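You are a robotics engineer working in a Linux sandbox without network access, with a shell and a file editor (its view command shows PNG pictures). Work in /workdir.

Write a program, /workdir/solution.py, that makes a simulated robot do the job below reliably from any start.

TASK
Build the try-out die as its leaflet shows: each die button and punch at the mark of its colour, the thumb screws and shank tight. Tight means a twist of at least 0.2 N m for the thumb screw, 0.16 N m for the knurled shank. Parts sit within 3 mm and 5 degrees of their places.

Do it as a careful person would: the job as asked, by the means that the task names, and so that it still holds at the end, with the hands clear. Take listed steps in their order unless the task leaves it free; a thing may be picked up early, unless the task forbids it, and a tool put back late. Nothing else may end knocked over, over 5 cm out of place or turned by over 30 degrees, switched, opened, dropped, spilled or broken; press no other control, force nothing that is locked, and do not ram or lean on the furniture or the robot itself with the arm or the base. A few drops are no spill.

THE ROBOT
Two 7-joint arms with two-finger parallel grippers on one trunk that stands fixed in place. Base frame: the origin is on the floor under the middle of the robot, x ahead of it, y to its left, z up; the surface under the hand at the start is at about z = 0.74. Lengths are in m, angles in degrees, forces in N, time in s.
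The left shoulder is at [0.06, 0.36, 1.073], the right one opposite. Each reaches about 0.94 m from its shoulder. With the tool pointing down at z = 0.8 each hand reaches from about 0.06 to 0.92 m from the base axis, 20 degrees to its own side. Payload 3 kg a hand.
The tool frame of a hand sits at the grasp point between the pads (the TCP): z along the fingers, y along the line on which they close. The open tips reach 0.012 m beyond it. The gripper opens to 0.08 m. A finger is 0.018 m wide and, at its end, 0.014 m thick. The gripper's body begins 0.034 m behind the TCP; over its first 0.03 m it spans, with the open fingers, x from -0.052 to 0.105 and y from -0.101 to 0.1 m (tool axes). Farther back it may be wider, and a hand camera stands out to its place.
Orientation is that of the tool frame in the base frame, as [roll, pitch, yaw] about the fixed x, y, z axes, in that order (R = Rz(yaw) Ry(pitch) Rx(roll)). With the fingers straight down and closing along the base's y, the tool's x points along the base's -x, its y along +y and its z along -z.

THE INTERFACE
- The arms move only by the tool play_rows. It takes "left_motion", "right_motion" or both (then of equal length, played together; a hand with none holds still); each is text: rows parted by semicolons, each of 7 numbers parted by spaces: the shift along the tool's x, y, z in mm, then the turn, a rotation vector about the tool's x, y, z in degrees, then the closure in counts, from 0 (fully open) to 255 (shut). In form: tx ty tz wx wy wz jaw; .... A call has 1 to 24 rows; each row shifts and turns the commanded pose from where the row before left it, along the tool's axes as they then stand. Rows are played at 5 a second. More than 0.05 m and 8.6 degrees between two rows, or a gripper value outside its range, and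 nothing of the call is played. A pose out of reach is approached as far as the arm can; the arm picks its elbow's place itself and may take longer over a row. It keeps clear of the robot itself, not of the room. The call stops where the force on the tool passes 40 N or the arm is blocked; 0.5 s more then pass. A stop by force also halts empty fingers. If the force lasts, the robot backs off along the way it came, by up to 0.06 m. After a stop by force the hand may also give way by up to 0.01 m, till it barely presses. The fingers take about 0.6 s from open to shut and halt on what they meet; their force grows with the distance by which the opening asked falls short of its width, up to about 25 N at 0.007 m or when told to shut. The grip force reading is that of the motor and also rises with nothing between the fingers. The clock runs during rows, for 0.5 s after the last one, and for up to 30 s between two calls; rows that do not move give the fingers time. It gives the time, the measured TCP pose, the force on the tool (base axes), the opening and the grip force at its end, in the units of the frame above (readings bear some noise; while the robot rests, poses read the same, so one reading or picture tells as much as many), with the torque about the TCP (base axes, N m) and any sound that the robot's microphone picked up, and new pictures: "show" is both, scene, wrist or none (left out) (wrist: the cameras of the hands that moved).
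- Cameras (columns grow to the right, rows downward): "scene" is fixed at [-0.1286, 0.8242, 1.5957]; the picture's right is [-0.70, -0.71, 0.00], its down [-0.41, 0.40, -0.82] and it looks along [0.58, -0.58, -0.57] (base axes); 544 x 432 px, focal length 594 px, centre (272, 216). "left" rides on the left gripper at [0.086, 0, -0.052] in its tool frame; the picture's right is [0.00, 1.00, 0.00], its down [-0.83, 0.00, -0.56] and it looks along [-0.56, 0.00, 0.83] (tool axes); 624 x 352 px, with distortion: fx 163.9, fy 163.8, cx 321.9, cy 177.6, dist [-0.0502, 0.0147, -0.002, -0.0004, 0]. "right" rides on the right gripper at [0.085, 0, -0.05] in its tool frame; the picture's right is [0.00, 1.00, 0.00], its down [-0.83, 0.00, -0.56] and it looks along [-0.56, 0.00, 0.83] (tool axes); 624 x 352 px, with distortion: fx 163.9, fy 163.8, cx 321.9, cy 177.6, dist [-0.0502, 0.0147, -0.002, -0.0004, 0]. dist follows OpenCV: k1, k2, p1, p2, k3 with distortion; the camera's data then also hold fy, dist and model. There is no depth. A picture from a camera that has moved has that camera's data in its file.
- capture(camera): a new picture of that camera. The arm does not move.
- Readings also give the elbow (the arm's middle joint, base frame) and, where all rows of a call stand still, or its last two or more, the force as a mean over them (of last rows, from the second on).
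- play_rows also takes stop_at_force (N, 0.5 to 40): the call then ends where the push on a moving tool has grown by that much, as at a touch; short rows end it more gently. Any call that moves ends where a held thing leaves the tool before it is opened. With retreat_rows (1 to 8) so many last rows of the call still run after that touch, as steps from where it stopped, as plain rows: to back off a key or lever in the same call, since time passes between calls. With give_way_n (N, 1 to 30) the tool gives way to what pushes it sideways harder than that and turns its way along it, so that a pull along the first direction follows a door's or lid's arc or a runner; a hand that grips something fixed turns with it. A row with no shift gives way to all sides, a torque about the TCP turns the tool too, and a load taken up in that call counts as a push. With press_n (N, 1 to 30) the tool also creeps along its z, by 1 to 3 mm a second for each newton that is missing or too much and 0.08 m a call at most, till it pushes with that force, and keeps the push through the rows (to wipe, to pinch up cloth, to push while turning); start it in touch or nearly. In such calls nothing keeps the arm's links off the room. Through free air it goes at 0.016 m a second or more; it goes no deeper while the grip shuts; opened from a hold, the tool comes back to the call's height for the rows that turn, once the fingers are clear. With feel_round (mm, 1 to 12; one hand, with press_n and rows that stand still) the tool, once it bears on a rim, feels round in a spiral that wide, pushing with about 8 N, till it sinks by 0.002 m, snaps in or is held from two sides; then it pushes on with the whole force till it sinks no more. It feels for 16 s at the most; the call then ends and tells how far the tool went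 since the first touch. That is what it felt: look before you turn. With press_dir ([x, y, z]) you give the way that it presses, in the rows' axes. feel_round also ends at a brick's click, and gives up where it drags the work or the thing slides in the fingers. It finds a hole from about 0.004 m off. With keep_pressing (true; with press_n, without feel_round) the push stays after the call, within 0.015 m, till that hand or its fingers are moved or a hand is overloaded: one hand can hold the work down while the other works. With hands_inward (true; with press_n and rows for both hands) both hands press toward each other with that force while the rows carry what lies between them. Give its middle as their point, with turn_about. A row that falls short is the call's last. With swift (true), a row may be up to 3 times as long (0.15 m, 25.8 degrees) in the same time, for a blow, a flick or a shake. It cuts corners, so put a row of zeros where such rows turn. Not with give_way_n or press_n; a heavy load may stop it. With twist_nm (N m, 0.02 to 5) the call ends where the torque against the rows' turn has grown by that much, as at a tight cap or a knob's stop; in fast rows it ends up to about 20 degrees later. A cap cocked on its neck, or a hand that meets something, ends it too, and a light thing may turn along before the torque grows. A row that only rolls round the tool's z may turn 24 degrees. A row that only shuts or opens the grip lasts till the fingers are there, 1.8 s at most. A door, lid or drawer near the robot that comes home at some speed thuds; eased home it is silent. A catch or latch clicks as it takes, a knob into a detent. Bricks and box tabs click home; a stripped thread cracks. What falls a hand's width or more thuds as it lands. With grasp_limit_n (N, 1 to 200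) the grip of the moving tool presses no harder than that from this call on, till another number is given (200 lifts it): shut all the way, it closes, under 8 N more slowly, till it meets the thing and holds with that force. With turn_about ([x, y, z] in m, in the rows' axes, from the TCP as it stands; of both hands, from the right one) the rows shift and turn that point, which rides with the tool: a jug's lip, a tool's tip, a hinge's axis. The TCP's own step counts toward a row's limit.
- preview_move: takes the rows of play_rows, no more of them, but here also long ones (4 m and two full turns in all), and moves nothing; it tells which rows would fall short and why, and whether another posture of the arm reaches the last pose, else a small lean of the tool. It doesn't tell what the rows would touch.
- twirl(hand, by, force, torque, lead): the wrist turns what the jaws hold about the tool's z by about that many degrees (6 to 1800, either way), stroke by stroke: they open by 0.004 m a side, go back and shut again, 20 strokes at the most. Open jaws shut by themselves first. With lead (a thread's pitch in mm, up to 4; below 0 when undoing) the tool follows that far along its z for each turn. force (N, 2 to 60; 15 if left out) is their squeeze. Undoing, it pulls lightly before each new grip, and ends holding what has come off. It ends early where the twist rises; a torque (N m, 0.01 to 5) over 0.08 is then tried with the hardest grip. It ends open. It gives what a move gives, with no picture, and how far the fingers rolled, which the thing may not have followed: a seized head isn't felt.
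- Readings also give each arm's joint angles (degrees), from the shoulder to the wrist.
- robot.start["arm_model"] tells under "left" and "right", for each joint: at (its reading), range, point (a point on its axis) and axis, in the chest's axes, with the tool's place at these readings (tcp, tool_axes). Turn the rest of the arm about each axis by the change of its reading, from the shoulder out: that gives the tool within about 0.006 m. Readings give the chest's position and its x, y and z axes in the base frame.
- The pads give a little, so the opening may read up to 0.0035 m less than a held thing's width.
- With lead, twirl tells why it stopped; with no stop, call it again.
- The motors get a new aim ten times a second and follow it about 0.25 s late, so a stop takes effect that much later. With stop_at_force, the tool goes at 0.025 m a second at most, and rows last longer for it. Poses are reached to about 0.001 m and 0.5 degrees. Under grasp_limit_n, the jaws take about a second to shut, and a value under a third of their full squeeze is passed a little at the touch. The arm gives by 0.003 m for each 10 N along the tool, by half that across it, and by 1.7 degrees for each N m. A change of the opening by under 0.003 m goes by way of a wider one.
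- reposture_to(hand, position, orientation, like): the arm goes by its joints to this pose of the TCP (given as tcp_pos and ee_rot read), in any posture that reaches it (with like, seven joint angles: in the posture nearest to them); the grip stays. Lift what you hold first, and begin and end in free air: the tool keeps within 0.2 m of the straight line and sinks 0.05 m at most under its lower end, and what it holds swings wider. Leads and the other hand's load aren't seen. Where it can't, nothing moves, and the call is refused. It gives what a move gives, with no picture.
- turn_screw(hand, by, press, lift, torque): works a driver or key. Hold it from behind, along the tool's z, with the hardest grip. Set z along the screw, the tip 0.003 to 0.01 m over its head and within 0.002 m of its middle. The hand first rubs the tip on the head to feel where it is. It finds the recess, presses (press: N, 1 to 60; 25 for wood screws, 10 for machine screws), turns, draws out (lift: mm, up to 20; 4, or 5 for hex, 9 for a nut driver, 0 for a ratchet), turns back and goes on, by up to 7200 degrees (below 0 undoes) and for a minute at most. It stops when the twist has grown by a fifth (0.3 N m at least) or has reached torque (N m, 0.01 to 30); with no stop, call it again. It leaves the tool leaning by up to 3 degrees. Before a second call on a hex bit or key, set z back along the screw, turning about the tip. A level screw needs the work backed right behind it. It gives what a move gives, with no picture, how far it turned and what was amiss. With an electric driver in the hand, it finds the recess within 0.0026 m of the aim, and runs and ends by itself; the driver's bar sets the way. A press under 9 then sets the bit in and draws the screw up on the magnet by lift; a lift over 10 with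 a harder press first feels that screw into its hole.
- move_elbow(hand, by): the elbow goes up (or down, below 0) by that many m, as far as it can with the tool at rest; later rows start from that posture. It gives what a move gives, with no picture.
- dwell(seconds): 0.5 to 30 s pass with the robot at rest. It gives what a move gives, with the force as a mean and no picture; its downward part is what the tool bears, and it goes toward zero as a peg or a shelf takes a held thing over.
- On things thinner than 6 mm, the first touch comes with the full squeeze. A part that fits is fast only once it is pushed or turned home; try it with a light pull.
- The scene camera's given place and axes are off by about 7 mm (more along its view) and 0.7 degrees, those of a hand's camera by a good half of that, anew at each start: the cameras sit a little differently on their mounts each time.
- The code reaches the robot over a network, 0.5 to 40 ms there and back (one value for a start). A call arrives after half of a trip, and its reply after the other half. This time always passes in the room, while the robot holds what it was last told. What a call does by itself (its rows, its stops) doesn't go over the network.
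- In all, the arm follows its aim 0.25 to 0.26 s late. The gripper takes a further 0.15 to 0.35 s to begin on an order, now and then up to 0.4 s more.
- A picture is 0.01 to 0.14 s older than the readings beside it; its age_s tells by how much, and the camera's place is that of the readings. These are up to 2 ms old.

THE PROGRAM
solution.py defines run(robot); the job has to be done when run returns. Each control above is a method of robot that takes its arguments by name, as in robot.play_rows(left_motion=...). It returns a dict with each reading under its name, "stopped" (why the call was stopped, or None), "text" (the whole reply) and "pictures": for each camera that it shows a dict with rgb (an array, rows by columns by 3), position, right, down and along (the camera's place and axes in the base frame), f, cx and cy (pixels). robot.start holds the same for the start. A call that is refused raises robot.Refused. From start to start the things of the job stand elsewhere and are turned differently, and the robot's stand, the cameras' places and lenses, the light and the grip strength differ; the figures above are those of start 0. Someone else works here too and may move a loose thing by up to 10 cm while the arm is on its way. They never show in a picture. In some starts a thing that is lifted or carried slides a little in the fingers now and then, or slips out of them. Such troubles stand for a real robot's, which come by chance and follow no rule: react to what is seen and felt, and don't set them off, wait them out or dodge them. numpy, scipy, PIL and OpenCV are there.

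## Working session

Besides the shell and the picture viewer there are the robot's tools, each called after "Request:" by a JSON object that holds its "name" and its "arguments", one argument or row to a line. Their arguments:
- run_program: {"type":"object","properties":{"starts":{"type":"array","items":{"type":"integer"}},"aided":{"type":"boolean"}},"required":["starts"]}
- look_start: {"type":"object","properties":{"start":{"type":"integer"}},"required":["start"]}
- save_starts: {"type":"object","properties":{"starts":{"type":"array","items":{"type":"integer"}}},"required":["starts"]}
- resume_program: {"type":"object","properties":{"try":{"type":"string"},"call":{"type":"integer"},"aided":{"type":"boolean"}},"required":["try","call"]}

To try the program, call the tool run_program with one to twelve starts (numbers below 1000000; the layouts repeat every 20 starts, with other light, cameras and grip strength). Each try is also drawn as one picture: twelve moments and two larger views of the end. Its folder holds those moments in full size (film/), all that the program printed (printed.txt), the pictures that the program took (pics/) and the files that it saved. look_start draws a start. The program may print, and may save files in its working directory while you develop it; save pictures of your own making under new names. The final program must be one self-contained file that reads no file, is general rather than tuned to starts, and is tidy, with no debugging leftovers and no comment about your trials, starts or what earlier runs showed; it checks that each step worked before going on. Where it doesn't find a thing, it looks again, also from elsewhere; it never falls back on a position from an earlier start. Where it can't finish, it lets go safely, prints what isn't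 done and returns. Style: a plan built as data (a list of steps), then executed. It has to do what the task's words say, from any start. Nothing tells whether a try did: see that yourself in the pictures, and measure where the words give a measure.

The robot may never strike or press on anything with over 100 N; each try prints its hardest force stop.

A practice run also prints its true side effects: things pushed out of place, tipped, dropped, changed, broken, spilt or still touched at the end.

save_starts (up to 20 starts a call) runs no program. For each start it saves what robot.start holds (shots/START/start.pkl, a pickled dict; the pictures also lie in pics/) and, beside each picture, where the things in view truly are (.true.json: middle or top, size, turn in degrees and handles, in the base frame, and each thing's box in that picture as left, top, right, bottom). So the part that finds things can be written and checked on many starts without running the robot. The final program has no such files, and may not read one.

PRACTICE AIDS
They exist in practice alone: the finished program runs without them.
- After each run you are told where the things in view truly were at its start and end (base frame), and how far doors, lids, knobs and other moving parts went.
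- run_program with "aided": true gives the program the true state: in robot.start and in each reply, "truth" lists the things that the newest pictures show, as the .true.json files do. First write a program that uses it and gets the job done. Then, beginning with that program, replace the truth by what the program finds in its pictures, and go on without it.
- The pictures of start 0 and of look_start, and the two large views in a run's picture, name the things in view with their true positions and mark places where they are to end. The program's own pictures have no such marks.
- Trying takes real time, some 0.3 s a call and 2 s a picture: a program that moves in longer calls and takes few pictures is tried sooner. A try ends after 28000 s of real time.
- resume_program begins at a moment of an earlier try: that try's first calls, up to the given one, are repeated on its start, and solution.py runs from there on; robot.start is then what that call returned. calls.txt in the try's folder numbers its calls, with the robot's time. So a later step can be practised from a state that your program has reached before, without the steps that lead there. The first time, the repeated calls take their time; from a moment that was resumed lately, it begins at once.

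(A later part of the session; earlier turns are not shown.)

Request:
{"name": "run_program", "arguments": {
  "starts": [0,4,7,9,10,13,15,16],
  "aided": true
}}

```text
start 0: the program ran to its end; ended at 1095 s after 605 calls; force stops 0; side effects: none; picture: runs/031_start0/film.png
truly, at the start (base frame, m): die shoe middle [0.613, -0.175, 0.792], turned 69.0 degrees; gold die button middle [0.528, 0.245, 0.75], turned -138.0 degrees; gold punch middle [0.773, 0.246, 0.769], turned -100.0 degrees; black die button middle [0.57, 0.338, 0.762], turned -105.0 degrees; black punch middle [0.779, 0.194, 0.769], turned -143.0 degrees; silver die button middle [0.572, 0.263, 0.762], turned -90.0 degrees; silver punch middle [0.747, 0.357, 0.782], turned -30.0 degrees; brass collar middle [0.643, 0.227, 0.76], turned -167.0 degrees; die spring middle [0.668, 0.006, 0.755], turned 134.0 degrees; brass collar middle [0.609, 0.351, 0.76], turned 70.0 degrees; die spring middle [0.768, 0.145, 0.755], turned 83.0 degrees; guide plate middle [0.757, -0.443, 0.767], turned -90.0 degrees; punch plate middle [0.613, -0.442, 0.768], turned -90.0 degrees; top plate middle [0.685, -0.443, 0.775], turned -90.0 degrees; thumb screw middle [0.631, 0.148, 0.775], turned -90.0 degrees; thumb screw middle [0.671, 0.084, 0.761], turned -78.0 degrees
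truly, at the end (base frame, m): die shoe middle [0.591, -0.043, 0.792], turned 90.0 degrees; gold die button middle [0.666, 0.05, 0.75], turned 161.0 degrees; gold punch middle [0.581, 0.274, 0.758], turned 73.0 degrees; black die button middle [0.57, 0.338, 0.762], turned -105.0 degrees; black punch middle [0.779, 0.194, 0.769], turned -143.0 degrees; silver die button middle [0.669, 0.097, 0.75], turned -168.0 degrees; silver punch middle [0.747, 0.357, 0.782], turned -30.0 degrees; brass collar middle [0.643, 0.227, 0.76], turned -166.0 degrees; die spring middle [0.677, -0.017, 0.755], turned -94.0 degrees; brass collar middle [0.609, 0.351, 0.76], turned 71.0 degrees; die spring middle [0.768, 0.145, 0.755], turned 83.0 degrees; guide plate middle [0.757, -0.443, 0.767], turned -90.0 degrees; punch plate middle [0.613, -0.442, 0.768], turned -90.0 degrees; top plate middle [0.685, -0.443, 0.775], turned -90.0 degrees; thumb screw middle [0.631, 0.148, 0.775], turned -101.0 degrees; thumb screw middle [0.638, -0.239, 0.749], turned -102.0 degrees
cpu 287 2 ['the die spring slipped', 'The die is built.']

start 4: the program ran to its end; ended at 1035 s after 588 calls; force stops 0; side effects: none; picture: runs/031_start4/film.png
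truly, at the start (base frame, m): die shoe middle [0.601, -0.172, 0.792], turned 91.0 degrees; gold die button middle [0.528, 0.191, 0.75], turned -30.0 degrees; gold punch middle [0.782, 0.278, 0.769], turned -111.0 degrees; black die button middle [0.544, 0.334, 0.75], turned -139.0 degrees; black punch middle [0.77, 0.235, 0.769], turned -38.0 degrees; silver die button middle [0.611, 0.288, 0.762], turned 170.0 degrees; silver punch middle [0.715, 0.39, 0.769], turned 87.0 degrees; brass collar middle [0.785, 0.382, 0.748], turned 148.0 degrees; die spring middle [0.812, 0.195, 0.755], turned -73.0 degrees; brass collar middle [0.686, -0.001, 0.748], turned -133.0 degrees; die spring middle [0.599, 0.047, 0.755], turned -26.0 degrees; guide plate middle [0.727, -0.438, 0.767], turned -90.0 degrees; punch plate middle [0.583, -0.438, 0.768], turned -90.0 degrees; top plate middle [0.655, -0.438, 0.775], turned -90.0 degrees; thumb screw middle [0.65, 0.103, 0.761], turned 106.0 degrees; thumb screw middle [0.683, 0.17, 0.773], turned 180.0 degrees
truly, at the end (base frame, m): die shoe middle [0.6, -0.101, 0.792], turned 91.0 degrees; gold die button middle [0.625, -0.088, 0.772], turned 62.0 degrees; gold punch middle [0.638, -0.296, 0.746], turned 93.0 degrees; black die button middle [0.544, 0.334, 0.75], turned -139.0 degrees; black punch middle [0.604, 0.46, 0.746], turned -94.0 degrees; silver die button middle [0.632, 0.151, 0.788], turned 130.0 degrees; silver punch middle [0.715, 0.39, 0.769], turned 87.0 degrees; brass collar middle [0.785, 0.382, 0.748], turned 148.0 degrees; die spring middle [0.812, 0.195, 0.755], turned -73.0 degrees; brass collar middle [0.686, -0.001, 0.748], turned -133.0 degrees; die spring middle [0.597, 0.044, 0.755], turned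 -25.0 degrees; guide plate middle [0.727, -0.438, 0.767], turned -90.0 degrees; punch plate middle [0.583, -0.438, 0.768], turned -90.0 degrees; top plate middle [0.655, -0.438, 0.775], turned -90.0 degrees; thumb screw middle [0.58, 0.271, 0.761], turned -73.0 degrees; thumb screw middle [0.657, 0.061, 0.748], turned -148.0 degrees
cpu 251 1 ['The die is built.']

start 7: the program ran to its end; ended at 1117 s after 585 calls; force stops 0; side effects: none; picture: runs/031_start7/film.png
truly, at the start (base frame, m): die shoe middle [0.614, -0.179, 0.792], turned -61.0 degrees; gold die button middle [0.54, 0.243, 0.75], turned -75.0 degrees; gold punch middle [0.73, 0.278, 0.783], turned -90.0 degrees; black die button middle [0.599, 0.347, 0.762], turned 0.0 degrees; black punch middle [0.748, 0.204, 0.783], turned 50.0 degrees; silver die button middle [0.53, 0.297, 0.75], turned 81.0 degrees; silver punch middle [0.776, 0.359, 0.769], turned -146.0 degrees; brass collar middle [0.66, 0.39, 0.748], turned 129.0 degrees; die spring middle [0.815, 0.356, 0.755], turned -75.0 degrees; brass collar middle [0.778, 0.274, 0.748], turned 140.0 degrees; die spring middle [0.555, 0.38, 0.755], turned -163.0 degrees; guide plate middle [0.717, -0.443, 0.767], turned -93.0 degrees; punch plate middle [0.574, -0.436, 0.768], turned -93.0 degrees; top plate middle [0.646, -0.439, 0.775], turned -93.0 degrees; thumb screw middle [0.622, 0.1, 0.761], turned -44.0 degrees; thumb screw middle [0.699, 0.095, 0.761], turned 176.0 degrees
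truly, at the end (base frame, m): die shoe middle [0.597, -0.107, 0.792], turned -89.0 degrees; gold die button middle [0.54, 0.243, 0.75], turned -75.0 degrees; gold punch middle [0.638, 0.062, 0.746], turned -82.0 degrees; black die button middle [0.599, 0.347, 0.762], turned 0.0 degrees; black punch middle [0.712, 0.297, 0.758], turned -12.0 degrees; silver die button middle [0.54, -0.278, 0.75], turned -79.0 degrees; silver punch middle [0.582, 0.287, 0.758], turned -86.0 degrees; brass collar middle [0.66, 0.39, 0.748], turned 129.0 degrees; die spring middle [0.815, 0.356, 0.755], turned -75.0 degrees; brass collar middle [0.778, 0.274, 0.748], turned 140.0 degrees; die spring middle [0.555, 0.38, 0.755], turned -163.0 degrees; guide plate middle [0.717, -0.443, 0.767], turned -93.0 degrees; punch plate middle [0.574, -0.436, 0.768], turned -93.0 degrees; top plate middle [0.646, -0.439, 0.775], turned -93.0 degrees; thumb screw middle [0.617, 0.458, 0.748], turned -35.0 degrees; thumb screw middle [0.664, -0.078, 0.761], turned -129.0 degrees
cpu 272 3 ['spoil the thumb screw slipped', 'The die is built.']

start 9: the program ran to its end; ended at 1073 s after 598 calls; force stops 0; side effects: none; picture: runs/031_start9/film.png
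truly, at the start (base frame, m): die shoe middle [0.578, -0.096, 0.792], turned -104.0 degrees; gold die button middle [0.597, 0.231, 0.762], turned 11.0 degrees; gold punch middle [0.778, 0.293, 0.769], turned -64.0 degrees; black die button middle [0.532, 0.365, 0.75], turned -144.0 degrees; black punch middle [0.73, 0.278, 0.783], turned -90.0 degrees; silver die button middle [0.574, 0.327, 0.762], turned 115.0 degrees; silver punch middle [0.798, 0.379, 0.769], turned -15.0 degrees; brass collar middle [0.669, 0.014, 0.748], turned 115.0 degrees; die spring middle [0.665, 0.136, 0.755], turned -179.0 degrees; brass collar middle [0.553, 0.155, 0.752], turned 158.0 degrees; die spring middle [0.797, 0.228, 0.751], turned 89.0 degrees; guide plate middle [0.751, -0.39, 0.767], turned -89.0 degrees; punch plate middle [0.607, -0.392, 0.768], turned -89.0 degrees; top plate middle [0.679, -0.391, 0.775], turned -89.0 degrees; thumb screw middle [0.631, 0.198, 0.775], turned -90.0 degrees; thumb screw middle [0.708, 0.204, 0.773], turned 134.0 degrees
truly, at the end (base frame, m): 
cpu 304 1 ['The die is built.']

start 10: the program ran to its end; ended at 1097 s after 629 calls; force stops 0; side effects: none; picture: runs/031_start10/film.png
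truly, at the start (base frame, m): die shoe middle [0.623, -0.214, 0.792], turned 125.0 degrees; gold die button middle [0.53, 0.087, 0.75], turned 164.0 degrees; gold punch middle [0.76, 0.196, 0.769], turned -58.0 degrees; black die button middle [0.583, 0.233, 0.762], turned -90.0 degrees; black punch middle [0.761, 0.107, 0.769], turned 92.0 degrees; silver die button middle [0.545, 0.196, 0.75], turned 127.0 degrees; silver punch middle [0.73, 0.228, 0.783], turned -90.0 degrees; brass collar middle [0.81, 0.038, 0.748], turned 154.0 degrees; die spring middle [0.823, 0.126, 0.755], turned 108.0 degrees; brass collar middle [0.786, 0.243, 0.748], turned -165.0 degrees; die spring middle [0.718, 0.281, 0.751], turned -178.0 degrees; guide plate middle [0.756, -0.551, 0.767], turned -95.0 degrees; punch plate middle [0.613, -0.539, 0.768], turned -95.0 degrees; top plate middle [0.685, -0.545, 0.775], turned -95.0 degrees; thumb screw middle [0.604, -0.032, 0.761], turned 159.0 degrees; thumb screw middle [0.691, -0.005, 0.761], turned -25.0 degrees
truly, at the end (base frame, m): die shoe middle [0.601, -0.179, 0.792], turned 85.0 degrees; gold die button middle [0.638, -0.391, 0.748], turned 90.0 degrees; gold punch middle [0.76, 0.196, 0.769], turned -58.0 degrees; black die button middle [0.583, 0.233, 0.762], turned -90.0 degrees; black punch middle [0.585, 0.362, 0.746], turned 87.0 degrees; silver die button middle [0.579, -0.377, 0.748], turned 90.0 degrees; silver punch middle [0.693, 0.193, 0.781], turned -116.0 degrees; brass collar middle [0.81, 0.038, 0.748], turned 154.0 degrees; die spring middle [0.823, 0.126, 0.755], turned 108.0 degrees; brass collar middle [0.786, 0.243, 0.748], turned -165.0 degrees; die spring middle [0.718, 0.281, 0.751], turned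 -178.0 degrees; guide plate middle [0.756, -0.551, 0.767], turned -95.0 degrees; punch plate middle [0.613, -0.539, 0.768], turned -95.0 degrees; top plate middle [0.685, -0.545, 0.775], turned -95.0 degrees; thumb screw middle [0.631, 0.049, 0.775], turned 137.0 degrees; thumb screw middle [0.659, -0.335, 0.749], turned -74.0 degrees
cpu 240 2 ['there is no room to put the silver punch down as it is held', 'The die is built.']

start 13: the program ran to its end; ended at 1270 s after 684 calls; force stops 0; side effects: none; picture: runs/031_start13/film.png
truly, at the start (base frame, m): die shoe middle [0.614, -0.075, 0.792], turned 121.0 degrees; gold die button middle [0.531, 0.305, 0.75], turned -56.0 degrees; gold punch middle [0.758, 0.315, 0.769], turned 39.0 degrees; black die button middle [0.607, 0.43, 0.748], turned 178.0 degrees; black punch middle [0.777, 0.224, 0.769], turned -60.0 degrees; silver die button middle [0.539, 0.351, 0.748], turned 110.0 degrees; silver punch middle [0.793, 0.42, 0.769], turned -143.0 degrees; brass collar middle [0.576, 0.132, 0.748], turned 57.0 degrees; brass collar middle [0.557, 0.079, 0.748], turned 1.0 degrees; die spring middle [0.691, 0.48, 0.755], turned 7.0 degrees; guide plate middle [0.737, -0.391, 0.767], turned -92.0 degrees; punch plate middle [0.593, -0.387, 0.768], turned -92.0 degrees; top plate middle [0.665, -0.389, 0.775], turned -92.0 degrees; thumb screw middle [0.631, 0.198, 0.775], turned -90.0 degrees; thumb screw middle [0.707, 0.154, 0.761], turned 142.0 degrees; knurled shank middle [0.695, 0.279, 0.772], turned -5.0 degrees
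truly, at the end (base frame, m): die shoe middle [0.634, -0.005, 0.792], turned 72.0 degrees; gold die button middle [0.599, -0.239, 0.748], turned -90.0 degrees; gold punch middle [0.795, 0.219, 0.746], turned -43.0 degrees; black die button middle [0.607, 0.43, 0.748], turned 178.0 degrees; black punch middle [0.73, 0.328, 0.783], turned -105.0 degrees; silver die button middle [0.56, -0.206, 0.75], turned 108.0 degrees; silver punch middle [0.658, -0.205, 0.746], turned -93.0 degrees; brass collar middle [0.592, 0.137, 0.748], turned 54.0 degrees; brass collar middle [0.557, 0.079, 0.748], turned 1.0 degrees; die spring middle [0.691, 0.48, 0.755], turned 7.0 degrees; guide plate middle [0.737, -0.391, 0.767], turned -92.0 degrees; punch plate middle [0.593, -0.387, 0.768], turned -92.0 degrees; top plate middle [0.665, -0.389, 0.775], turned -92.0 degrees; thumb screw middle [0.631, 0.198, 0.775], turned -90.0 degrees; thumb screw middle [0.707, 0.154, 0.761], turned 142.0 degrees; knurled shank middle [0.695, 0.279, 0.772], turned -5.0 degrees
cpu 308 3 ['there is no room to put the black punch down as it is held', 'The die is built.']

start 15: the program ran to its end; ended at 1119 s after 603 calls; force stops 0; side effects: none; picture: runs/031_start15/film.png
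truly, at the start (base frame, m): die shoe middle [0.615, -0.047, 0.792], turned -33.0 degrees; gold die button middle [0.536, 0.301, 0.75], turned -139.0 degrees; gold punch middle [0.783, 0.302, 0.769], turned 129.0 degrees; black die button middle [0.609, 0.471, 0.75], turned -133.0 degrees; black punch middle [0.785, 0.234, 0.769], turned -33.0 degrees; silver die button middle [0.562, 0.339, 0.762], turned -115.0 degrees; silver punch middle [0.794, 0.386, 0.769], turned 15.0 degrees; brass collar middle [0.62, 0.094, 0.748], turned -170.0 degrees; die spring middle [0.829, 0.359, 0.755], turned -74.0 degrees; brass collar middle [0.584, 0.153, 0.748], turned 99.0 degrees; die spring middle [0.689, 0.438, 0.755], turned -36.0 degrees; guide plate middle [0.727, -0.403, 0.767], turned -97.0 degrees; punch plate middle [0.584, -0.386, 0.768], turned -97.0 degrees; top plate middle [0.655, -0.395, 0.775], turned -97.0 degrees; thumb screw middle [0.638, 0.165, 0.761], turned -111.0 degrees; thumb screw middle [0.695, 0.178, 0.773], turned 65.0 degrees
truly, at the end (base frame, m): die shoe middle [0.611, -0.059, 0.792], turned -85.0 degrees; gold die button middle [0.602, 0.386, 0.76], turned -90.0 degrees; gold punch middle [0.657, 0.509, 0.746], turned -92.0 degrees; black die button middle [0.609, 0.471, 0.75], turned -133.0 degrees; black punch middle [0.621, -0.204, 0.746], turned 80.0 degrees; silver die button middle [0.562, 0.339, 0.762], turned -116.0 degrees; silver punch middle [0.579, -0.246, 0.746], turned -90.0 degrees; brass collar middle [0.619, 0.095, 0.748], turned -170.0 degrees; die spring middle [0.806, 0.283, 0.755], turned -73.0 degrees; brass collar middle [0.584, 0.153, 0.748], turned 99.0 degrees; die spring middle [0.689, 0.438, 0.755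], turned -36.0 degrees; guide plate middle [0.727, -0.403, 0.767], turned -97.0 degrees; punch plate middle [0.584, -0.386, 0.768], turned -97.0 degrees; top plate middle [0.655, -0.395, 0.775], turned -97.0 degrees; thumb screw middle [0.652, 0.155, 0.749], turned -117.0 degrees; thumb screw middle [0.632, 0.198, 0.775], turned 41.0 degrees
cpu 267 2 ['the black punch slipped', 'The die is built.']

start 16: the program ran to its end; ended at 833 s after 468 calls; force stops 0; side effects: none; picture: runs/031_start16/film.png
truly, at the start (base frame, m): die shoe middle [0.618, -0.106, 0.792], turned -158.0 degrees; gold die button middle [0.569, 0.217, 0.762], turned 51.0 degrees; gold punch middle [0.697, 0.252, 0.758], turned -112.0 degrees; black die button middle [0.562, 0.422, 0.75], turned 125.0 degrees; black punch middle [0.73, 0.228, 0.783], turned -90.0 degrees; silver die button middle [0.526, 0.275, 0.75], turned 35.0 degrees; silver punch middle [0.701, 0.334, 0.781], turned -37.0 degrees; brass collar middle [0.806, 0.295, 0.748], turned -120.0 degrees; die spring middle [0.701, 0.085, 0.755], turned -46.0 degrees; brass collar middle [0.532, 0.236, 0.748], turned -7.0 degrees; die spring middle [0.668, 0.416, 0.755], turned 177.0 degrees; guide plate middle [0.704, -0.443, 0.767], turned -90.0 degrees; punch plate middle [0.56, -0.444, 0.768], turned -90.0 degrees; top plate middle [0.655, -0.285, 0.753], turned -150.0 degrees; thumb screw middle [0.627, 0.119, 0.773], turned -23.0 degrees; thumb screw middle [0.679, 0.148, 0.775], turned -90.0 degrees
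truly, at the end (base frame, m): die shoe middle [0.628, -0.052, 0.792], turned -115.0 degrees; gold die button middle [0.611, -0.017, 0.772], turned 156.0 degrees; gold punch middle [0.697, 0.252, 0.758], turned -112.0 degrees; black die button middle [0.562, 0.422, 0.75], turned 125.0 degrees; black punch middle [0.73, 0.228, 0.783], turned -90.0 degrees; silver die button middle [0.539, 0.043, 0.75], turned 153.0 degrees; silver punch middle [0.701, 0.333, 0.781], turned -38.0 degrees; brass collar middle [0.806, 0.295, 0.748], turned -120.0 degrees; die spring middle [0.645, 0.094, 0.751], turned -93.0 degrees; brass collar middle [0.532, 0.236, 0.748], turned -7.0 degrees; die spring middle [0.668, 0.416, 0.755], turned 177.0 degrees; guide plate middle [0.704, -0.443, 0.767], turned -90.0 degrees; punch plate middle [0.56, -0.444, 0.768], turned -90.0 degrees; top plate middle [0.655, -0.285, 0.753], turned -150.0 degrees; thumb screw middle [0.634, 0.169, 0.772], turned 38.0 degrees; thumb screw middle [0.58, 0.331, 0.761], turned 14.0 degrees
cpu 195 3 ['the die spring slipped', 'The die is built.']
```

```bash
cd /workdir && grep -h "RESULT\|PRINT\|plan_roll" runs/031_start*/log.txt | cut -c1-220 | head -80; wc -l src/*.py; ls runs | tail -12
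```

```text
 212.3  RESULT skipped _corner silver punch
 297.4  plan_roll 100.0 (0.0s)
 336.9  plan_roll 100.0 (0.0s)
 381.5  PRINT the die spring slipped
 405.1  plan_roll 100.0 (0.0s)
 494.7  RESULT True _drop thumb screw 3 282
 637.0  RESULT True _drop thumb screw 0 142
 752.6  RESULT skipped _corner brass collar
 858.2  RESULT True _drop silver die button 0 105
 954.3  RESULT True _drop gold die button 0 96
1087.6  RESULT True _drop gold punch 0 133
1094.8  PRINT The die is built.
 336.9  RESULT True _corner gold die button 0 136
 465.5  RESULT True _drop black punch 0 128
 577.0  PRINT there is no room to put the silver punch down as it is held
 601.5  RESULT True _drop silver punch 0 136
 736.6  RESULT True _corner silver die button 0 135
 962.8  RESULT True _drop thumb screw 0 226
1091.9  RESULT True _drop thumb screw 0 129
1096.8  PRINT The die is built.
 174.5  PRINT bring the die shoe within reach: the die shoe is not where it was
 320.0  RESULT True _corner silver die button 0 137
 398.2  RESULT True _drop brass collar 0 78
 534.2  RESULT True _drop silver punch 0 136
 699.4  RESULT True _corner gold die button 0 165
 826.4  PRINT there is no room to put the black punch down as it is held
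 850.5  RESULT True _drop black punch 0 151
 929.5  plan_roll 100.0 (0.0s)
 979.6  plan_roll 100.0 (0.0s)
1033.8  plan_roll 100.0 (0.0s)
1111.6  plan_roll 100.0 (0.0s)
1157.7  plan_roll 100.0 (0.0s)
1204.3  plan_roll 100.0 (0.0s)
1242.0  plan_roll 3.3 [798.6 204.9 771.7] y105.0 t165.0 [15. 26.  0.] (0.6s)
1264.5  RESULT False _drop gold punch 6 414
1269.6  PRINT The die is built.
 347.2  RESULT True _corner thumb screw 0 128
 482.4  PRINT the black punch slipped
 494.6  RESULT True _drop black punch 0 147
 708.7  RESULT True _drop gold die button 0 214
 721.0  RESULT skipped _corner brass collar
 981.3  RESULT True _drop gold punch 0 260
1112.8  RESULT True _drop silver punch 0 131
1119.5  PRINT The die is built.
 218.1  RESULT skipped _corner brass collar
 322.2  RESULT True _drop thumb screw 0 104
 438.7  RESULT True _drop silver die button 0 116
 460.0  RESULT skipped _corner black punch
 499.0  PRINT spoil the silver punch slipped
 657.4  PRINT the die spring slipped
 729.0  RESULT True _drop thumb screw 1 215
 802.5  RESULT True _drop gold die button 0 73
 817.8  RESULT skipped _drop gold punch
 832.9  PRINT The die is built.
 166.3  RESULT skipped _corner brass collar
 344.6  RESULT True _drop silver die button 0 178
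 430.1  RESULT True _drop gold die button 0 85
 450.0  RESULT skipped _corner silver punch
 534.7  plan_roll 100.0 (0.0s)
 638.7  RESULT True _drop thumb screw 1 188
 764.1  RESULT True _drop gold punch 0 125
 890.9  RESULT True _drop black punch 0 126
1027.1  RESULT True _drop thumb screw 0 136
1034.6  PRINT The die is built.
 212.1  RESULT skipped _corner brass collar
 416.8  PRINT the black punch slipped
 430.5  RESULT True _drop black punch 0 218
 552.6  RESULT True _drop silver die button 0 122
 684.1  RESULT True _corner silver punch 0 131
 722.1  PRINT spoil the thumb screw slipped
 797.4  plan_roll 100.0 (0.0s)
 906.6  RESULT True _drop thumb screw 1 171
1111.7  RESULT True _drop gold punch 0 205
1116.8  PRINT The die is built.
 201.8  RESULT skipped _corner silver punch
 326.8  RESULT True _drop thumb screw 0 125
 401.5  RESULT True _drop silver die button 0 74
 425.9  RESULT skipped _corner brass collar
 606.2  RESULT True _drop gold die button 1 180
 833.9  RESULT True _drop black punch 0 227
   285 src/10_geometry.py
    98 src/20_things.py
   318 src/30_vision.py
   151 src/40_arm.py
   256 src/50_scene.py
   514 src/60_planning.py
   491 src/70_job.py
   313 src/90_network.py
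  2426 total
029_start206
029_start207
029_start208
029_start209
031_start0
031_start10
031_start13
031_start15
031_start16
031_start4
031_start7
031_start9
```

```bash
cd /workdir && diff -r keep/src_029 src | head -300; cat dev/drops.py
```

```text
diff -r keep/src_029/40_arm.py src/40_arm.py
64c64
<         self.snags = []   # the grasps that have failed
---
>         self.snags = []   # the grasps and pushes that have been tried, each with where the part was
106a107,110
> 
>     def bear_down(self, poses, force, **options):
>         """Goes through these poses, but as much lower as it takes to press down with that force."""
>         self.play(poses, press_n=force, press_dir=(-self.pose[2, :3]).tolist(), **options)
diff -r keep/src_029/60_planning.py src/60_planning.py
72,74c72,75
< def snag_cost(arms, poses):
<     """For each tool pose: what it costs to be like those at which a hand has got stuck."""
<     snags = [snag @ spin for arm in arms for snag in arm.snags for spin in SPINS[::12]]
---
> def snag_cost(arms, part, poses):
>     """For each tool pose: what it costs to be like those from which a hand has failed to move the part."""
>     snags = [snag @ spin for arm in arms for snag, place in arm.snags for spin in SPINS[::12]
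>              if norm(place - part.middle) < 0.01]
271a273
>     press: float = 0.0        # with how many newtons the fingers bear down on it
287c289
<     costs += snag_cost(arms, grasps)
---
>     costs += snag_cost(arms, part, grasps)
419a422,450
> def free_shifts(part, way, runs, scene, bodies):
>     """The shifts by these runs along a way that a part can make before it meets something or comes near the edge."""
>     shifts = np.array([frame(way * run) for run in runs])
>     clear = [body.gaps(part.shape, shifts @ shifted(part.pose, UP * 3 * MM), MM) > 0 for body in bodies]
>     clear.append(scene.from_edges(part.middle + shifts[:, :3, 3]) > min(scene.from_edges(part.middle) - 5 * MM, 0.05))
>     return shifts[np.cumprod(np.all(clear, 0)) > 0]
> 
> 
> def plan_roll(arms, part, scene, bodies):
>     """The cheapest way to roll a part away from the leaflet or a wall, with the shut fingers pressed on top of it."""
>     def room_behind(shift):
>         return min(body.gaps(part.shape, shifted(part.pose, shift)[None], 0.04)[0] for body in scene.room[1:])
> 
>     if not part.kind.is_round or not 45 < part.tilt < 135 or room_behind(0) > 0.02:
>         return Transfer()
>     crest, best = part.hull[part.hull[:, 2] > part.hull[:, 2].max() - MM].mean(0), Transfer()
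>     spins = frame(axes=scene.bench.pose[:3, :3]) @ SPINS
>     by_edge = np.concatenate([spins @ DOWN @ turn("y", lean) @ frame((9 * MM * np.sign(lean), 0, -12 * MM))
>                               for lean in (-15, 15, -25, 25, -38, 38)])
>     for arm, way in itertools.product(arms, spins[::2, :3, 0]):
>         gain, starts = room_behind(way * 0.015) - room_behind(0), shifted(by_edge, crest + (UP - way) * 2 * MM)
>         if gain > 5 * MM and arm.distance(crest) < 0.9 and len(free_shifts(part, way, [0.012], scene, bodies)):
>             costs = 4 * lean_cost(starts) + snag_cost(arms, part, starts) + 2 * np.abs(starts[:, :3, 1] @ way)
>             cost, index = cheapest(costs + 400 * (0.015 - gain), lambda some: push_trouble(arm, starts[some], way * 0.03, bodies))
>             if cost < min(best.cost, BLOCKED / 2):
>                 best = Transfer(cost, arm, starts[index], way_in=[-0.05 * starts[index, :3, 2]], way_out=[way * 0.03], press=4)
>     return best
> 
> 
430,433c461
<         shifts, breadth = np.array([frame(way * run) for run in runs]), np.ptp(part.hull @ across)
<         clear = [body.gaps(part.shape, shifts @ shifted(part.pose, UP * 3 * MM), MM) > 0 for body in bodies]
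<         clear.append(scene.from_edges(part.middle + shifts[:, :3, 3]) > min(scene.from_edges(part.middle) - 5 * MM, 0.05))
<         if not len(shifts := shifts[np.cumprod(np.all(clear, 0)) > 0]):
---
>         if not len(shifts := free_shifts(part, way, runs, scene, bodies)):
435c463
<         outcomes = awkwardness(part, shifts, bodies) + 8 * runs[:len(shifts)]
---
>         outcomes, breadth = awkwardness(part, shifts, bodies) + 8 * runs[:len(shifts)], np.ptp(part.hull @ across)
437c465
<         faced &= part.hull[:, 2] > levels[:, None] - MM
---
>         faced &= part.hull[:, 2] > levels[:, None] - 3 * MM
442c470
<         costs += 2 * abs(way @ lengthwise[:3, 1]) + snag_cost(arms, starts) + DICE.uniform(0, 1)
---
>         costs += 2 * abs(way @ lengthwise[:3, 1]) + snag_cost(arms, part, starts) + DICE.uniform(0, 1)
444c472,474
<         costs[costs < BLOCKED] += crowding(hand(0), starts[costs < BLOCKED], [part])
---
>         free = costs < BLOCKED
>         bites = [-part.gaps(fingers(0).shape, shifted(starts[free], way * run), MM) for run in (0.01, 0.014, 0.018)]
>         costs[free] += crowding(hand(0), starts[free], [part]) + BLOCKED * (np.max(bites, 0) < 2 * MM)
diff -r keep/src_029/70_job.py src/70_job.py
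159,162d158
<     def forget_snags(self):
<         for arm in self.arms:
<             arm.snags.clear()
< 
167c163
<         arm.snags.append(transfer.grasp)
---
>         arm.snags.append((transfer.grasp, part.middle))
189c185,186
<         self.forget_snags()
---
>         for either in self.arms:
>             either.snags.clear()
192c189
<             arm.snags.append(grasp)
---
>             arm.snags.append((grasp, part.middle))
242c239
<                 arm.play([arm.pose] * 5, press_n=8, feel_round=spirals.pop(0), press_dir=(-arm.pose[2, :3]).tolist())
---
>                 arm.bear_down([arm.pose] * 5, 8, feel_round=spirals.pop(0))
310c307
<         arm.snags.append(start)
---
>         arm.snags.append((start, part.middle))
313c310,312
<         if not arm.stopped:
---
>         if transfer.press:
>             arm.bear_down([arm.pose] * 3 + list(along_lines([arm.pose, shifted(arm.pose, shift)], 1.7 * MM, 8)), transfer.press)
>         elif not arm.stopped:
315,316c314
<             part.pose = shifted(part.pose, (arm.pose - start)[:3, 3] * (1, 1, 0))
<             self.forget_snags()
---
>         part.pose = shifted(part.pose, (arm.pose - start)[:3, 3] * (1, 1, 0))
332c330,331
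<         for plan, aim, bodies in (plan_best, goals, scene.bodies(but=[part])), (plan_best, goals, tidied), (plan_push, scene, tidied):
---
>         for plan, aim, bodies in ((plan_best, goals, scene.bodies(but=[part])), (plan_best, goals, tidied),
>                                   (plan_roll, scene, tidied), (plan_push, scene, tidied)):

_RG=np.random.default_rng(int(_tm.time()*1e3)%10**6)
def _bp(job,p): return f'B{(apply(inverse(job.scene.bench.pose),p.middle)/MM).round().astype(int)} a{heading((inverse(job.scene.bench.pose)@p.pose)[:,2]):.0f}'
def _corner(job,kind):
    sc=job.scene;B=sc.bench.pose;part,views=job.inspect(kind,min(sc.loose_of(kind),key=lambda p:p.tilt).middle);bodies=sc.bodies(but=[part])
    ys=sorted((-.19,-.16,.12,.15,.18),key=lambda y:-min(b.distance(apply(B,[(x,y,.008) for x in(-.1,-.07,-.04,-.01)])).min() for b in bodies[3:]))
    for y,x in itertools.product(ys[:2],(-.07,-.1)):
        a=_RG.normal()*12;W=[]
        for s in 90,-90:
            w=turn('z',s+a)@turn('y',kind.lies[0]);w=shifted(w,-apply(w,kind.shape.middle)*(1,1,0)-UP*apply(w,kind.shape.hull)[:,2].min());W+=list(B@shifted(w,(x,y,0))@SPINS)
        tg=Target(np.array(W),np.zeros(len(W)));T=plan_best(job.arms,part,[(0,tg)],bodies)
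        if T.cost<BLOCKED: break
    else: return None
    job.take(part,views,T);job.put(T.arm,tg);part,views=job.inspect(kind,sc.loose[-1].middle);x,y,_=apply(inverse(B),part.middle)
    st=np.array([B@frame((x-.045,y,.009))@s@DOWN@turn('y',l)@frame(-UP*.012) for s in SPINS[::12] for l in(-25,25)]);sh=B[:3,0]*(.045-x+.0125-1.6*kind.shape.size[0]/2-.0095)
    c=push_trouble(T.arm,st,sh,sc.bodies(but=[part]))
    if c.min()<BLOCKED: job.push(part,Transfer(0,T.arm,st[c.argmin()],way_in=[-.05*st[c.argmin(),:3,2]],way_out=[sh]));part.pose=shifted(part.pose,-B[:3,0]*.025)
    return part.middle
def _drop(job,kind):
    sc=job.scene;part,views=job.inspect(kind,min(sc.loose_of(kind),key=lambda p:p.tilt).middle)
    z={SCREW:88,SHANK:109,SPRING:48,COLLAR:22}.get(kind,40 if kind in PUNCHES else 14);seat=next(s for s in SEATS+[SHANK_SEAT] if s.kind is kind)
    tg=Target.at(Body(kind,sc.die[0].pose@frame((seat.x*MM,0,z*MM))),seat.slide*MM,seat.fall*MM);T=plan_best(job.arms,part,[(0,tg)],sc.bodies(but=[part]))
    if T.cost>=BLOCKED: return None
    job.take(part,views,T);arm=T.arm;c,i,f=plan_release(arm,arm.load.pose,arm.width,tg,sc.bodies())
    P=along_lines([arm.pose,*route(arm,shifted(tg.poses[i],UP*(tg.slide+.015))@inverse(arm.load.pose),sc)],.012,8);k=_RG.integers(1,max(len(P)-6,2))
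    arm.play(P[:k]);load,arm.load=arm.load,None;arm.opening=min(arm.width+.012,.08);arm.play(P[k:k+6]);arm.load=load
    try: arm.grip(0)
    except Trouble: pass
    job.recover();return sc.loose[-1].middle
def _cycle(job,spoil,kind):
    if _S['t']>1000: return
    t=_S['t'];n=[];take=job.take
    try:
        place=spoil(job,kind)
        if place is None: return _log('RESULT skipped',spoil.__name__,kind.name)
        job.take=lambda p,*a:(take(p,*a),n.append(p.kind))
        for i in range(7):
            try:
                part,views=job.inspect(kind,place);_log('SEEN',_bp(job,part),_err(part));place=part.middle
                if part.tilt<5 and kind.stands: n.append(kind)
                else: job.advance(part,views,None,i)
            except Trouble as e:
                print(e);job.recover();n.append(0)
                if n.count(0)>1: break
            if kind in n: break
        _log('RESULT',kind in n,spoil.__name__,kind.name,i,int(_S['t']-t))
    except Trouble as e: print('spoil',e);job.recover()
    finally: job.take=take
_K=[SCREW,SCREW,*PUNCHES,BUTTONS[0],BUTTONS[2],COLLAR]
PLAN=[*PLAN[:2],*(Step('cycle',_cycle,(f,_K[k])) for f,k in zip([_corner,_drop,_drop,_corner,_drop,_drop,_drop,_drop],_RG.permutation(8))),PLAN[-1]]
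```

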